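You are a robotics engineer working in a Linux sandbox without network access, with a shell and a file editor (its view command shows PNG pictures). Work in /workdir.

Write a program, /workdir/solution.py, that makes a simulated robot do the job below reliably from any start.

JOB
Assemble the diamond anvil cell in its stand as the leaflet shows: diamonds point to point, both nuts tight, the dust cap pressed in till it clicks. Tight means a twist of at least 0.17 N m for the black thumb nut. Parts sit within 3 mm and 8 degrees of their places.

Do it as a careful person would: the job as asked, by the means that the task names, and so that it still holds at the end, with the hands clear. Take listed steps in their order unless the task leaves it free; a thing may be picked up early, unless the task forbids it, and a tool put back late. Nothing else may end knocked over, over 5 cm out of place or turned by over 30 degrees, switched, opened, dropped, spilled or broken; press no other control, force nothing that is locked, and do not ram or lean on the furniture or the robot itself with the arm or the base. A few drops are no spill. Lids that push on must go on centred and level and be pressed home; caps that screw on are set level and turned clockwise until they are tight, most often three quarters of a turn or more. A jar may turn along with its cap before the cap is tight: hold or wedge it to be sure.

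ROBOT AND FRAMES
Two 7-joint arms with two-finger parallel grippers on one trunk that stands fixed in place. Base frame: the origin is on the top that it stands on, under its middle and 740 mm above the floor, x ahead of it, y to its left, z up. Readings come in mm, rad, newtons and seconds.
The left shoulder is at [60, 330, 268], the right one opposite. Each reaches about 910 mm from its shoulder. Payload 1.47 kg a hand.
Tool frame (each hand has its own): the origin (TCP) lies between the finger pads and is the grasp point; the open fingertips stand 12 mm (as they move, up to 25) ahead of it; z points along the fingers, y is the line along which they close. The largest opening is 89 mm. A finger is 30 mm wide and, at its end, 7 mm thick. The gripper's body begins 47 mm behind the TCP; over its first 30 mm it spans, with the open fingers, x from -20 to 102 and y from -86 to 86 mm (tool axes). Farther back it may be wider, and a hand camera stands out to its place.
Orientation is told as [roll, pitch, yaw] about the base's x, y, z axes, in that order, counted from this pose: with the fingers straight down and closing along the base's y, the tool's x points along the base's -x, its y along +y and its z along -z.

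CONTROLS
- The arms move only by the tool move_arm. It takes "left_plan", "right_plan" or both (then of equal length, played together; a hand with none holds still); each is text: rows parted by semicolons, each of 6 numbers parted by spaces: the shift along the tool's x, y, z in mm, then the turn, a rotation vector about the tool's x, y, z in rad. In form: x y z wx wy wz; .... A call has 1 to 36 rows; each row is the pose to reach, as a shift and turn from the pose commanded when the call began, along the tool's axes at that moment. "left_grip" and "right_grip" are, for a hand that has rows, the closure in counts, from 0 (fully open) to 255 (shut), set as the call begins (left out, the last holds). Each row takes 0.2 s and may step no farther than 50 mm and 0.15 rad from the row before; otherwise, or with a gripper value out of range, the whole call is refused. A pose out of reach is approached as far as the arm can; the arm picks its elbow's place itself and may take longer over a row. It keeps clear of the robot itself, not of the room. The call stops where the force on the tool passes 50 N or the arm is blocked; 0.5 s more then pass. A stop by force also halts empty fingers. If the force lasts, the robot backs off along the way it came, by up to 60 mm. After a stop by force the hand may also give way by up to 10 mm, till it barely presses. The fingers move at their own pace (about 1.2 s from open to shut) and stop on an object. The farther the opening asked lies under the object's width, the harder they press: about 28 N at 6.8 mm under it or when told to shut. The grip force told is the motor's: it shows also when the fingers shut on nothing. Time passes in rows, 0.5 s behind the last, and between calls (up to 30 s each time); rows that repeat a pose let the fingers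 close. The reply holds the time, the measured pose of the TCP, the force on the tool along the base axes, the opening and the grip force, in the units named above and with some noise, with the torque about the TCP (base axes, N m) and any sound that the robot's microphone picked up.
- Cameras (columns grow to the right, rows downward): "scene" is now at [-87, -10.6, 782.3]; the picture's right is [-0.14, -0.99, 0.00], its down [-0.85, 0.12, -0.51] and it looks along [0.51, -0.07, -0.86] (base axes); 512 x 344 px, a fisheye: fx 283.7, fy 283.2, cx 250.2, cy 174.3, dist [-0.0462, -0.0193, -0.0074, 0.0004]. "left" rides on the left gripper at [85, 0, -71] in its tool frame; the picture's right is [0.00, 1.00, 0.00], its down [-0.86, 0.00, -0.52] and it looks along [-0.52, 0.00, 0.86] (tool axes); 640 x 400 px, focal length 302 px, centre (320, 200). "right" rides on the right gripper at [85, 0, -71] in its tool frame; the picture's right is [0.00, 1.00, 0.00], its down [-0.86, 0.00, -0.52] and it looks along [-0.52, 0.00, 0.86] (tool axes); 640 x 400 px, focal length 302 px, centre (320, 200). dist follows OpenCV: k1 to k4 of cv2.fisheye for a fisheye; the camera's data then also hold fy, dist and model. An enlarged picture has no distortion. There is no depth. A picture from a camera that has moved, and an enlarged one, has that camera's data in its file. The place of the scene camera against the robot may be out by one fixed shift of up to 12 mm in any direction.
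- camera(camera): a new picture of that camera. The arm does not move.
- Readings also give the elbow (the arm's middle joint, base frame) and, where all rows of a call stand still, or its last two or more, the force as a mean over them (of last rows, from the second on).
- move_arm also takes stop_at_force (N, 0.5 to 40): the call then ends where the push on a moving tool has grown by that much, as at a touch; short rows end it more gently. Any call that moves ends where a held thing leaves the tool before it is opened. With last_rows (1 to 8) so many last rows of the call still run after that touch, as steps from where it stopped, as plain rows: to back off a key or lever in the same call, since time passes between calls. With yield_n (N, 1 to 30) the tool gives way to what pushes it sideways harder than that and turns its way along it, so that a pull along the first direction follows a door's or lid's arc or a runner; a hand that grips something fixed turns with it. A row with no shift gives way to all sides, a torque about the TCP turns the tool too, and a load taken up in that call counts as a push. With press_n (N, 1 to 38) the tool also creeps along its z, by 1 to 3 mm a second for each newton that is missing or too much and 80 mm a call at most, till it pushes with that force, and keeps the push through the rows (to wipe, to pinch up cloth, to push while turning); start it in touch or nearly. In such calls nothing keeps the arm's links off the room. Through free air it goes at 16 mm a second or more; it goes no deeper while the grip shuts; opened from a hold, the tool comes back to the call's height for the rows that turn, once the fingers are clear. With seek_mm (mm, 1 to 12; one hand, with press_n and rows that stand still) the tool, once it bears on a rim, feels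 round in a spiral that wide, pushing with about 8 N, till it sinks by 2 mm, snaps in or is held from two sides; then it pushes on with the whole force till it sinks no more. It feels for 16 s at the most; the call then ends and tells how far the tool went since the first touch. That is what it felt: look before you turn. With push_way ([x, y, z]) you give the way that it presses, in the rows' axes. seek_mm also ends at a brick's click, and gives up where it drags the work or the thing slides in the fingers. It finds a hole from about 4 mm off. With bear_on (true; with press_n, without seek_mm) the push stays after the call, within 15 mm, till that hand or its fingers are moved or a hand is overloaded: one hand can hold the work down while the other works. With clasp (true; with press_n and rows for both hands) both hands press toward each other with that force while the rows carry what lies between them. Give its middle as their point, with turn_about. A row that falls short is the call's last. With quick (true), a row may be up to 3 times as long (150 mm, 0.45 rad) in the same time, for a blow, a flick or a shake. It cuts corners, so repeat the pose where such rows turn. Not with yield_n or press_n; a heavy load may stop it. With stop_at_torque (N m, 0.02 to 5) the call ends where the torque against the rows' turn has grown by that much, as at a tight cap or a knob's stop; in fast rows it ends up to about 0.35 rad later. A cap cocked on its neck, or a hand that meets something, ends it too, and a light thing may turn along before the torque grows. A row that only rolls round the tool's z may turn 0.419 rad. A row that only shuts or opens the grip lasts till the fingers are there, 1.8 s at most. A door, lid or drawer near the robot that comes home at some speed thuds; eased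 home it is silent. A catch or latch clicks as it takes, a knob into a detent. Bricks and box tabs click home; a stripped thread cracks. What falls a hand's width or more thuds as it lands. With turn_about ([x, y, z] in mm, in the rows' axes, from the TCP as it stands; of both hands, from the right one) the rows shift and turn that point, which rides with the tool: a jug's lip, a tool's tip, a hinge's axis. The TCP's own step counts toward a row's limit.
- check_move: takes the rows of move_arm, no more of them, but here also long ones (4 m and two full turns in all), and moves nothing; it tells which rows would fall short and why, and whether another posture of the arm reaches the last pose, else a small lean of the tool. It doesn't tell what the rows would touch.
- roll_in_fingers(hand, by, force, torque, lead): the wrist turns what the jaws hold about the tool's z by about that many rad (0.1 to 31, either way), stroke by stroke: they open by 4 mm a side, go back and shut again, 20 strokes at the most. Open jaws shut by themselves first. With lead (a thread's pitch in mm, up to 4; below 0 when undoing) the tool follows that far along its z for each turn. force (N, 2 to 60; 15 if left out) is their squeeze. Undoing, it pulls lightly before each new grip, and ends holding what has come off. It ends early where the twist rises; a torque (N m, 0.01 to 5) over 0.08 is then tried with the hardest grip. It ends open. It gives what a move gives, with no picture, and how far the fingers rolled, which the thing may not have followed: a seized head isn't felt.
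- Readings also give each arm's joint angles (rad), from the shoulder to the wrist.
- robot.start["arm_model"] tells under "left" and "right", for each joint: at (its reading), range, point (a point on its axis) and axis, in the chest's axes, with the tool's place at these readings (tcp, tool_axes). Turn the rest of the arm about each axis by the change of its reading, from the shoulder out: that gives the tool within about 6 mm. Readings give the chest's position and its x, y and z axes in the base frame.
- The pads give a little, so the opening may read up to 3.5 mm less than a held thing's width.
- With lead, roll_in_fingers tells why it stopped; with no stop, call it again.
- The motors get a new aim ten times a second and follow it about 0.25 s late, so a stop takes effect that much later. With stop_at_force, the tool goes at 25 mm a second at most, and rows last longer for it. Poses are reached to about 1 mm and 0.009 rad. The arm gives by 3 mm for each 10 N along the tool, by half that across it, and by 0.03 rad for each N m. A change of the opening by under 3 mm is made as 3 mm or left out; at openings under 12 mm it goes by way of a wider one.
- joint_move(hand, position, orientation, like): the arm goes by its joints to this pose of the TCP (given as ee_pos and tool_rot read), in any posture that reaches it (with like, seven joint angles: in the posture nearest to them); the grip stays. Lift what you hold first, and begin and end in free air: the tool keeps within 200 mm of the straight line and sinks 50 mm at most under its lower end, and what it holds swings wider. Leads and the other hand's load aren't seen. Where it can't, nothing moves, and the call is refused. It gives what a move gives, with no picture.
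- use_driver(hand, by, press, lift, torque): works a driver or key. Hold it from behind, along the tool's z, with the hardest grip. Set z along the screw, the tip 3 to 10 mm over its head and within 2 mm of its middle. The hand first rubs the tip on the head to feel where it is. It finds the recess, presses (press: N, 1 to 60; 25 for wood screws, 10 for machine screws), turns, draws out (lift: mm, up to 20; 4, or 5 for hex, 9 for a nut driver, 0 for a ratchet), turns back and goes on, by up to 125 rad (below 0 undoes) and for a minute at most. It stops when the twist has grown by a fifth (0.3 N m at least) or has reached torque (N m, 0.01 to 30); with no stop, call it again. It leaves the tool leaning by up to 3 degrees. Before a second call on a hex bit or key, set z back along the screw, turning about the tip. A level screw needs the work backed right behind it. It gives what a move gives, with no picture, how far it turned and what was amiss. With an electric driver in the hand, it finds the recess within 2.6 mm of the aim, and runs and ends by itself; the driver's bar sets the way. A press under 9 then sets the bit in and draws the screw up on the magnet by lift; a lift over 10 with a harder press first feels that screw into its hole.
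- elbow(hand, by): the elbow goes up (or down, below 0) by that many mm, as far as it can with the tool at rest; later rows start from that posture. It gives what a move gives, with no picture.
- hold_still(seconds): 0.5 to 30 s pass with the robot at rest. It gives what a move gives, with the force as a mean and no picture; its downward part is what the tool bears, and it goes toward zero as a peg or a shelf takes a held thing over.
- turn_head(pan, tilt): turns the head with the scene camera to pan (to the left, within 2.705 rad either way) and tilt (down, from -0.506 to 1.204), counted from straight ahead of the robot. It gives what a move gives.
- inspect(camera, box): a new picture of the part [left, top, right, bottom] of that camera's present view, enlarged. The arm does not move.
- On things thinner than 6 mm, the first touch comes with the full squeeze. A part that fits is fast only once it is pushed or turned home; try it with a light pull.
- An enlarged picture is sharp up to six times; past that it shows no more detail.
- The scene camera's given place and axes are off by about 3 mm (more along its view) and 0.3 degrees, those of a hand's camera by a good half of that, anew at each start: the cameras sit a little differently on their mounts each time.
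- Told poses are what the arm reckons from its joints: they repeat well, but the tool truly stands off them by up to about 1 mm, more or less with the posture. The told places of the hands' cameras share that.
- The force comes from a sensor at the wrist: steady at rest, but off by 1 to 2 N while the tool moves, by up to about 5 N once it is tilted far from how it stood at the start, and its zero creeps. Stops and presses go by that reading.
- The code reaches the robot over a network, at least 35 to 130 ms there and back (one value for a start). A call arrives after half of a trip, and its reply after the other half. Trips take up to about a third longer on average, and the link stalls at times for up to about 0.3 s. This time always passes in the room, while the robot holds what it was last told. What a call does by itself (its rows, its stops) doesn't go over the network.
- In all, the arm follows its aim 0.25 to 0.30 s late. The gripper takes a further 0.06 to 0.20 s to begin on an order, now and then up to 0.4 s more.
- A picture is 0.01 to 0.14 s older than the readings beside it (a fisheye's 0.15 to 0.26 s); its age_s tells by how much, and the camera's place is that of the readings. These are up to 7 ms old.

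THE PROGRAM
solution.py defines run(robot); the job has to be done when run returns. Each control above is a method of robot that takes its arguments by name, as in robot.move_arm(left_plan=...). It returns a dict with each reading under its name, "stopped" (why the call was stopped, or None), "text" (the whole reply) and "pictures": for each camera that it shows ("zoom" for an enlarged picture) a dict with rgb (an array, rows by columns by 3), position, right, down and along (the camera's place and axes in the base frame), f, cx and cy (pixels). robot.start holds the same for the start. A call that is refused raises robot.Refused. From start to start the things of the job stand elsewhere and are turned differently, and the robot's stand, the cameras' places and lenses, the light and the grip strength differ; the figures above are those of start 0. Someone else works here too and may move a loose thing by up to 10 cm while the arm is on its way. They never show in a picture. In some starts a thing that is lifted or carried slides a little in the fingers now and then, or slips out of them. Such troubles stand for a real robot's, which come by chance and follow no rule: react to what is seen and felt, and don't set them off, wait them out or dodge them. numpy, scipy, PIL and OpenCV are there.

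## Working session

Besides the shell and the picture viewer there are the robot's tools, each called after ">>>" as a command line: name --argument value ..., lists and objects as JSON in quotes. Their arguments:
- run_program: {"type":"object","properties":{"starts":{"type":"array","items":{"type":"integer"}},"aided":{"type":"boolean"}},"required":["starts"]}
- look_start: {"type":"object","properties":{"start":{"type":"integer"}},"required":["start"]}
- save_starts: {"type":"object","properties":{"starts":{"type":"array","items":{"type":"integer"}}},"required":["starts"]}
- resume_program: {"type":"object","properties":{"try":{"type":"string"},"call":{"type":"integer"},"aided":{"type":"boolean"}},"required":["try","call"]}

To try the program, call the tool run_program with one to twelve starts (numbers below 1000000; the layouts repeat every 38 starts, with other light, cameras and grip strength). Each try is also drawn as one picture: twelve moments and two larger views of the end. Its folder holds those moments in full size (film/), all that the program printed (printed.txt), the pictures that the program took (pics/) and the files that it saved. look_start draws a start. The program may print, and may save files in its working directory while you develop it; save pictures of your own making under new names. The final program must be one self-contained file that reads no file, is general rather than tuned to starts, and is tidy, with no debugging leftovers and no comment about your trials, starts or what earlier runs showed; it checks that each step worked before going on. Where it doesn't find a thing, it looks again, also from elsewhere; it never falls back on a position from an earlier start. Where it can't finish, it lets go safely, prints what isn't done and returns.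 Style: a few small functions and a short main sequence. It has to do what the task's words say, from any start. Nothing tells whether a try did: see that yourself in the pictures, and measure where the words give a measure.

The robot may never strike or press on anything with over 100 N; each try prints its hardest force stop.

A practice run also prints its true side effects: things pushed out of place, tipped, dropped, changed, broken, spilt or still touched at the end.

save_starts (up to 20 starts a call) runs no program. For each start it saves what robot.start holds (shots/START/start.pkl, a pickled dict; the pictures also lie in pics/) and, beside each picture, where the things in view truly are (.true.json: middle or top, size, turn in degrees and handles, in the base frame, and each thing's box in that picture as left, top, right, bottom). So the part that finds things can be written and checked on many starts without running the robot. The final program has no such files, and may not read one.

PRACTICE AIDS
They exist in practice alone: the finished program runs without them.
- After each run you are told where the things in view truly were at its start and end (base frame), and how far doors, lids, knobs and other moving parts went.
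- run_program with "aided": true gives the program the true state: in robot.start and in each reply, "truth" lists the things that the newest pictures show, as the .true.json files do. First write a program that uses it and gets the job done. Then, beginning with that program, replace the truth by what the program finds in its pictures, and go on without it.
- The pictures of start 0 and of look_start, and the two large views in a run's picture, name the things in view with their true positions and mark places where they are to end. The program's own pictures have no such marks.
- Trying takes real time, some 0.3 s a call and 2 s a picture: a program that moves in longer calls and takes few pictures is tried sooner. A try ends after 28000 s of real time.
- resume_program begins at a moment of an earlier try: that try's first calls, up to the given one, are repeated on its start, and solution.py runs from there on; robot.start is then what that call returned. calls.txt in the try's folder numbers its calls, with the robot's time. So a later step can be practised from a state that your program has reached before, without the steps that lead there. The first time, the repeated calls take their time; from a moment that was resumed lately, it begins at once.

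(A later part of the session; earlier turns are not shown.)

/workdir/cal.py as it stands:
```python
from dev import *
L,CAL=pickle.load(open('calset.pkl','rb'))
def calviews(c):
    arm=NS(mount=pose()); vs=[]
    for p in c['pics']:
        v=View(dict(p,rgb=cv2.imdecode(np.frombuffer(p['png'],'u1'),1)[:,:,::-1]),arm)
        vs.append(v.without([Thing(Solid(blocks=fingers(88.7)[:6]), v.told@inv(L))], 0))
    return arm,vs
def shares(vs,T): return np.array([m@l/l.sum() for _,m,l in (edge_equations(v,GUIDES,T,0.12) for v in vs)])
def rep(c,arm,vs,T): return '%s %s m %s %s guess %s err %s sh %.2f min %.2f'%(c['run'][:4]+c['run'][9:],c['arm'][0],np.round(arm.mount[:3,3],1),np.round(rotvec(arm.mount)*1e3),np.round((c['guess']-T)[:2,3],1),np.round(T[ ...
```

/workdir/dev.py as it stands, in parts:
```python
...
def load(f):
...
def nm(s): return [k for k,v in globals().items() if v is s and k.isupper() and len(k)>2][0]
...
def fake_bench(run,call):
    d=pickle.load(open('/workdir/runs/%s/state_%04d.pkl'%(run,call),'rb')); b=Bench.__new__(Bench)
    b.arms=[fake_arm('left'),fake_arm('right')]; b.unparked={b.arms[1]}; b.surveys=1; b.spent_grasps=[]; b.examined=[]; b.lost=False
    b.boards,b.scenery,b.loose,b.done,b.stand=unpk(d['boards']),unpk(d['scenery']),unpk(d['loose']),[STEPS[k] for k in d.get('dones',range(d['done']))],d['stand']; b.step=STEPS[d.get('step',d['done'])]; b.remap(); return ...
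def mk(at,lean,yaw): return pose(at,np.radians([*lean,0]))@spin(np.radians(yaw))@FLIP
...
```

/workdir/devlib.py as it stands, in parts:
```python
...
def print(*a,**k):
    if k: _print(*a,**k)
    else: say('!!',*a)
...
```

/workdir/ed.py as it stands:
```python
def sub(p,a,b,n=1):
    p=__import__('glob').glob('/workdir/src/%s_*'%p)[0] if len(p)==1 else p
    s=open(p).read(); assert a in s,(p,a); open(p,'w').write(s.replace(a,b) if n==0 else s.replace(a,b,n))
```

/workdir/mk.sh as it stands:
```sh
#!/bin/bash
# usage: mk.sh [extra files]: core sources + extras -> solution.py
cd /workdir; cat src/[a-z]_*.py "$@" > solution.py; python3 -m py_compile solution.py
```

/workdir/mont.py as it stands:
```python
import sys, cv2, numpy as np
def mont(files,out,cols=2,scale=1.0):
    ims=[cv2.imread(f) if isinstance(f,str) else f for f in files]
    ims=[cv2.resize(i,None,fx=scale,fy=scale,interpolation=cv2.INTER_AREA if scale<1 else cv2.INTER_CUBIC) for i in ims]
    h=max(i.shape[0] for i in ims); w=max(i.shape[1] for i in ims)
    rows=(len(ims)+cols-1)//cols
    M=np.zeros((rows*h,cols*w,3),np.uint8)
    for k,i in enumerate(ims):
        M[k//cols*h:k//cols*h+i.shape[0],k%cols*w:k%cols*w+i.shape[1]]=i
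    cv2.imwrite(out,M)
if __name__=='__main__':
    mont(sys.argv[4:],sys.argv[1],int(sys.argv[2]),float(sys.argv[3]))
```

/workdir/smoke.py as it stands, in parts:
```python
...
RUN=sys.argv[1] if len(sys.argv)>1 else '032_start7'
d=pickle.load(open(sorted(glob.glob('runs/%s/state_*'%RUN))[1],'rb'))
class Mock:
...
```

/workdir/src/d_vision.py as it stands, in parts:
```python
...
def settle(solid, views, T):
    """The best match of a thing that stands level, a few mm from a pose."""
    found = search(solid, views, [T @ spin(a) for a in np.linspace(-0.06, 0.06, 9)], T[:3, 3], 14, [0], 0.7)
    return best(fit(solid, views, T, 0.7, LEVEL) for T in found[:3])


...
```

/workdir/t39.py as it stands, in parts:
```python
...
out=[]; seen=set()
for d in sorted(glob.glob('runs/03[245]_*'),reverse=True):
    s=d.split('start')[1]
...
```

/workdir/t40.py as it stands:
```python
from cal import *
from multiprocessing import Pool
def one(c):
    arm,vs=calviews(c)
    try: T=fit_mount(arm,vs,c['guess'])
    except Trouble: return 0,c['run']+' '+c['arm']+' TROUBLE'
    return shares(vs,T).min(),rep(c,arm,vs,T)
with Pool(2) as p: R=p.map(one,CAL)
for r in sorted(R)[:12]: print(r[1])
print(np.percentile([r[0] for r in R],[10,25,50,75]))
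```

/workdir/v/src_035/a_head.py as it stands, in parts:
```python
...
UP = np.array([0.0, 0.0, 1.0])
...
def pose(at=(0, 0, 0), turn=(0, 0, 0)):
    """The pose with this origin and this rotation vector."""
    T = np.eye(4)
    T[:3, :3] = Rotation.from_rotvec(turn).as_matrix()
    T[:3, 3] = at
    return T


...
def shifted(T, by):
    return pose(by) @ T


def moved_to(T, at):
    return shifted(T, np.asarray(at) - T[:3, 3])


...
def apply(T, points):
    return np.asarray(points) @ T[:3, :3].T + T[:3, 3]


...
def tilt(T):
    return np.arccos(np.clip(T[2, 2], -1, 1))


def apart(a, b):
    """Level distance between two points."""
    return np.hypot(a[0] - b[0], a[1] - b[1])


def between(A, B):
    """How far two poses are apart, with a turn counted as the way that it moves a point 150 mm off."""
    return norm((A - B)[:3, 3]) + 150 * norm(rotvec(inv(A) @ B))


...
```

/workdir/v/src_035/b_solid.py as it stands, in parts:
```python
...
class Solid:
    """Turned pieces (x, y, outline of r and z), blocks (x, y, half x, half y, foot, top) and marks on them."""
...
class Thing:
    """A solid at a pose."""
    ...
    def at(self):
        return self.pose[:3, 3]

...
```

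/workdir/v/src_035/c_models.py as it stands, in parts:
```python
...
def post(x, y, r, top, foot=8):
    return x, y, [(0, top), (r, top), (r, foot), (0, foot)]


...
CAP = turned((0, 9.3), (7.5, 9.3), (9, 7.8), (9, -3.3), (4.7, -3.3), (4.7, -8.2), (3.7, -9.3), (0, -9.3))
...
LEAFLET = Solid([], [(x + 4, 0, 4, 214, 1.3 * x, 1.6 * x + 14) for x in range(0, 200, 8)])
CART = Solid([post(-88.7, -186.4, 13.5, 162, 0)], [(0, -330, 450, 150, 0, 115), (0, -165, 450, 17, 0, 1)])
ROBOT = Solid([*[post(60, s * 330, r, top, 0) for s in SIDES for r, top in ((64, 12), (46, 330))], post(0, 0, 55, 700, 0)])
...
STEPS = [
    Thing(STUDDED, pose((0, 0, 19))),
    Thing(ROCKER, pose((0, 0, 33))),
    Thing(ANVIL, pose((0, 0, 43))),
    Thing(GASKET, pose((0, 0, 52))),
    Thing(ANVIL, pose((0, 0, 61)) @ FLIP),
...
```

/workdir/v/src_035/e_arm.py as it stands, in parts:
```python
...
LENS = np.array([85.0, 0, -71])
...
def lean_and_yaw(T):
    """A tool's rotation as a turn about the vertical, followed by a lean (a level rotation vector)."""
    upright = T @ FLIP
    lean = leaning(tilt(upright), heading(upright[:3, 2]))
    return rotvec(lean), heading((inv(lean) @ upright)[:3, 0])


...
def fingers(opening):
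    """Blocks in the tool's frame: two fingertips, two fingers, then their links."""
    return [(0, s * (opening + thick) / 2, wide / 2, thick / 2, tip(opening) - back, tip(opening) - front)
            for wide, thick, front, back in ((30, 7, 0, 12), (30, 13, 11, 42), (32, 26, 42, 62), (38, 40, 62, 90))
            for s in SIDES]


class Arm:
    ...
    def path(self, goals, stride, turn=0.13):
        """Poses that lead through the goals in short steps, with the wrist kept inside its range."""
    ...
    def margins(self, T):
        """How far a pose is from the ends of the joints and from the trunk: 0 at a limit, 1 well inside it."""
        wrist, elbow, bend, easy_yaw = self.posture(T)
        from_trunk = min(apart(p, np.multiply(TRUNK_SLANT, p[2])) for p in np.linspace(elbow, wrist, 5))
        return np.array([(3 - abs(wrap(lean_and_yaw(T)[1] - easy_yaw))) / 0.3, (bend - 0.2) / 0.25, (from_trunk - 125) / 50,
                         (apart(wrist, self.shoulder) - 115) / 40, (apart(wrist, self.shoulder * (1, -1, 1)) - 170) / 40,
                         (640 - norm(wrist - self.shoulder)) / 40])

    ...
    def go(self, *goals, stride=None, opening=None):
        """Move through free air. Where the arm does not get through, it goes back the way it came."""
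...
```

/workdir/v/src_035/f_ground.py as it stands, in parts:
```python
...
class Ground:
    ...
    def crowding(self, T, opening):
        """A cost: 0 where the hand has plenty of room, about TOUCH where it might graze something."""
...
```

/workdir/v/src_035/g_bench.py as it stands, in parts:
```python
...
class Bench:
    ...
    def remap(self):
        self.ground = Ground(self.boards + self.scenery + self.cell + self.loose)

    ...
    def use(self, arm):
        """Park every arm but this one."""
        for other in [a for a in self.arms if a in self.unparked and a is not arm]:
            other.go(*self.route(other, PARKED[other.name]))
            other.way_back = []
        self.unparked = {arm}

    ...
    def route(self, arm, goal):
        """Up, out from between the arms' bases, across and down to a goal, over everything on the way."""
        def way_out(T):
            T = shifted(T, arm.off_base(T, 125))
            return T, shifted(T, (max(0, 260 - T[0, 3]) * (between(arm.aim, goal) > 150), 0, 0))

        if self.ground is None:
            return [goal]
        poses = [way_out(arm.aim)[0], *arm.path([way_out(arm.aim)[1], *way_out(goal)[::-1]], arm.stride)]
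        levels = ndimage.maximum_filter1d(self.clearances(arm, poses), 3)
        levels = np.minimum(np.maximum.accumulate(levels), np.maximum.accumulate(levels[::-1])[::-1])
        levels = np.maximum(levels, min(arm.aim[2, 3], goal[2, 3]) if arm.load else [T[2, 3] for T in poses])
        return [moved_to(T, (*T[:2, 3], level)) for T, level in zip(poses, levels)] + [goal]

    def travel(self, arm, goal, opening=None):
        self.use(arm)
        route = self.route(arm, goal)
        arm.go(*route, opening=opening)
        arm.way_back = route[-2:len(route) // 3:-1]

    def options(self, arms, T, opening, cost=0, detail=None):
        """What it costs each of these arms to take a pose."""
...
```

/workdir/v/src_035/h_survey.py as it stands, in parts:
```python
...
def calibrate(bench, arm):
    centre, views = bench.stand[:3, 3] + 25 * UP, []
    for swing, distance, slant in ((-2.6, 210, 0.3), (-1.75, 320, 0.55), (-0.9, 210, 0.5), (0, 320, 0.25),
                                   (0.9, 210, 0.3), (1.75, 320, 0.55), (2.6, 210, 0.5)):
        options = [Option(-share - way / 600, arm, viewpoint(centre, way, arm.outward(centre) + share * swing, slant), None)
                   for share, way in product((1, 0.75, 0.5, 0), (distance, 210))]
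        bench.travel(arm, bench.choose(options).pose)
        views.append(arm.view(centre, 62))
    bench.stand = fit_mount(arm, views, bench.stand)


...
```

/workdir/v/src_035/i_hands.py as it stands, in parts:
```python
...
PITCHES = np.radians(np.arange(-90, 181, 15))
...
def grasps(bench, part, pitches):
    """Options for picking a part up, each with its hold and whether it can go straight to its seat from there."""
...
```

```bash
cd /workdir && export OMP_NUM_THREADS=1 OPENBLAS_NUM_THREADS=1 && python3 - <<'E'
from ed import sub
sub('h','''((-2.6, 210, 0.3), (-1.75, 320, 0.55), (-0.9, 210, 0.5), (0, 320, 0.25),
                                   (0.9, 210, 0.3), (1.75, 320, 0.55), (2.6, 210, 0.5)):''','''((0, 320, 0.25), (0.9, 210, 0.3), (1.75, 320, 0.55), (2.6, 210, 0.5),
                                   (-0.9, 210, 0.5), (-1.75, 320, 0.55), (-2.6, 210, 0.3)):''')
sub('e','''        """How far a pose is from the ends of the joints and from the trunk: 0 at a limit, 1 well inside it."""''','''        """How far a pose is from the ends of the joints and from the robot itself: 0 at a limit, 1 well inside it."""''')
sub('e','''        return np.array([(3 - abs''','''        from_other = min(apart(p, self.shoulder * (1, -1, 1)) for p in (wrist, apply(T, LENS)))
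        return np.array([(3 - abs''')
sub('e','''(apart(wrist, self.shoulder * (1, -1, 1)) - 170) / 40,
                         (640 -''','''(from_other - 170) / 40,
                         (640 -''')
sub('c','post(-88.7, -186.4, 13.5, 162, 0)','post(-88.7, -186.4, 21, 166, 0)')
sub('e','(38, 40, 62, 90)','(38, 42, 62, 90)')
sub('g','''        return [moved_to(T, (*T[:2, 3], level)) for T, level in zip(poses, levels)] + [goal]
''','''        return [moved_to(T, (*T[:2, 3], level)) for T, level in zip(poses, levels)] + [goal]
''')
sub('g','''    def travel(self, arm, goal, opening=None):
        self.use(arm)
        route = self.route(arm, goal)
        arm.go(*route, opening=opening)
''','''    def travel(self, arm, goal, opening=None):
        """Take a hand to a goal; where that is cramped, it comes down slowly."""
        self.use(arm)
        route, cramped = self.route(arm, goal), self.ground and self.ground.crowding(goal, opening or arm.opening) > 1
        descent = np.linspace(route[-2], goal, int(between(route[-2], goal) / 8) if cramped else 0, endpoint=False)
        arm.go(*route[:-1], *descent, goal, opening=opening)
''')
E
cat > t42.py <<'E'
from dev import *
b=fake_bench('035_start21',599); a=b.arms[1]; T=mk((157.1,-416.4,37),(-9.8,28.4),-161)
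print(b.ground.crowding(T,24), b.ground.crowding(mk((163.9,-412.4,32.4),(-13.3,26.9),26),24))
a.opening=24; a.go=lambda *g,**k: print([tuple(np.round(P[:3,3]).astype(int).tolist()) for P in a.path(g,40)])
b.travel(a,shifted(T,30*UP),24)
part=[p for p in b.loose if p.solid is CAP][0]; b.loose.remove(part); b.remap()
for o in sorted(grasps(b,part,PITCHES),key=lambda o:o.cost)[:3]: print(o.cost,o.pose[:3,3],np.degrees(lean_and_yaw(o.pose)[0]),np.degrees(lean_and_yaw(o.pose)[1]),o.detail[1])
E
python3 t42.py; python3 t40.py | head -3
```

```text
inf inf
[(320, -488, 284), (310, -476, 248), (300, -464, 212), (290, -452, 175), (280, -440, 157), (270, -428, 157), (260, -416, 157), (243, -416, 168), (226, -416, 179), (191, -416, 179), (157, -416, 179), (157, -416, 171), (157, -416, 163), (157, -416, 155), (157, -416, 147), (157, -416, 139), (157, -416, 131), (157, -416, 123), (157, -416, 115), (157, -416, 107), (157, -416, 99), (157, -416, 91), (157, -416, 83), (157, -416, 75), (157, -416, 67)]
11.498283744951973 [ 159.39 -410.82   37.54] [-22.51  19.83   0.  ] -131.37243579111134 True
12.761268836888926 [ 159.06 -411.2    36.67] [-22.51  19.83   0.  ] -131.37243579111134 True
13.080778379992285 [ 167.71 -408.06   31.67] [-16.61  24.98   0.  ] -146.37243579111134 False
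032_14 r m [ 1.2 -1.7 -0.2] [-1. -4.  6.] guess [-0.6  0.8] err [ 0.8 -0.4] sh 0.74 min 0.38
032_4 r m [1.2 0.7 0.4] [ 5. -2. -4.] guess [-0.2 -2.7] err [-0.4 -0.4] sh 0.77 min 0.40
032_15 l m [-3.1 -0.7  0.3] [ 4.  4. -6.] guess [-1.7  0.3] err [-0.7  0.2] sh 0.84 min 0.41
```

```bash
cd /workdir && export OMP_NUM_THREADS=1 OPENBLAS_NUM_THREADS=1 && python3 - <<'E'
from ed import sub
sub('g','''        descent = np.linspace(route[-2], goal, int(between(route[-2], goal) / 8) if cramped else 0, endpoint=False)
        arm.go(*route[:-1], *descent, goal, opening=opening)
        arm.way_back = route[-2:len(route) // 3:-1]
''','''        arm.go(*route[:-1] if cramped else route, opening=opening)
        arm.way_back = route[-2:len(route) // 3:-1]
        if cramped:
            arm.go(goal, stride=8)
''')
E
cat > t43.py <<'E'
from dev import *
import os
from multiprocessing import Pool
def one(d):
    run=d[5:]; out=[]
    for f in sorted(glob.glob(d+'/state_*')):
        s=pickle.load(open(f,'rb'))
        if s['loose']: break
    b=fake_bench(run,int(f[-8:-4])); P=apply(b.boards[0].pose,(-88.7,-186.4,0))
    for part in [p for p in b.loose if apart(p.at,P)<110]:
        k=[s.solid for s in STEPS].index(part.solid); b.step=STEPS[k]; b.done=STEPS[:k]; keep=b.loose
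        b.loose=[p for p in keep if p is not part and p.solid in [s.solid for s in STEPS[k:]]]; r=[]
        for rad in 13.5,18,21:
            b.scenery[-2]=Thing(Solid([post(-88.7,-186.4,rad,166,0)],CART.blocks),b.boards[0].pose); b.remap()
            c=sorted(o.cost for o in grasps(b,part,PITCHES)); r.append('%.0f(%d)'%(c[0] if c else -1,sum(x<40 for x in c)))
        out.append('%s %s %s t%.0f post %.0f: %s'%(run,nm(part.solid),part.at.round(),np.degrees(tilt(part.pose)),apart(part.at,P),' '.join(r))); b.loose=keep
    return out
with Pool(2) as p:
    for o in p.map(one,sorted(glob.glob('runs/03[245]_*')),1):
        for l in o: print(l)
E
python3 t43.py
```

```text
032_start12 CAP [ 294. -333.    9.] t0 post 96: 1(2176) 1(2117) 1(2068)
032_start13 CAP [ 169. -377.   16.] t0 post 107: 4(522) 4(522) 4(513)
032_start15 CAP [ 209. -347.   17.] t0 post 93: 4(1454) 4(1431) 4(1372)
032_start16 SPRING [ 274. -365.    4.] t0 post 110: 2(634) 2(633) 2(631)
032_start17 CAP [ 239. -399.    9.] t90 post 68: 27(41) 27(33) 27(29)
032_start3 CAP [ 257. -369.    9.] t0 post 63: 3(1005) 3(961) 3(898)
032_start4 CAP [ 189. -368.   17.] t0 post 106: 4(618) 4(611) 4(604)
034_start1 CAP [ 222. -334.   17.] t0 post 91: 2(1722) 2(1684) 2(1601)
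034_start11 CAP [ 200. -402.    9.] t0 post 55: 6(172) 6(148) 6(139)
034_start19 CAP [ 210. -379.   10.] t0 post 61: 5(451) 5(413) 5(386)
034_start8 CAP [ 190. -390.    9.] t90 post 69: 29(32) 29(32) 29(30)
035_start20 SPRING [ 249. -369.    7.] t90 post 100: 18(77) 18(77) 18(77)
035_start21 CAP [ 153. -418.    9.] t0 post 75: 8(183) 11(120) 11(98)
035_start22 CAP [ 324. -381.   11.] t0 post 84: 1(1805) 1(1746) 1(1713)
035_start26 CAP [ 135. -473.    9.] t0 post 105: 8(163) 8(163) 8(147)
035_start27 CAP [ 241. -330.   18.] t0 post 110: 2(2853) 2(2806) 2(2769)
035_start51 CAP [ 169. -377.   18.] t1 post 108: 4(568) 4(563) 4(563)
035_start57 CAP [ 211. -379.    9.] t0 post 61: 5(401) 5(378) 5(344)
```

```bash
cd /workdir && export OMP_NUM_THREADS=1 OPENBLAS_NUM_THREADS=1
./mk.sh devlib.py && python3 smoke.py | tail -2
```

```text
long lines [] 1509
done 13 3 44s
```

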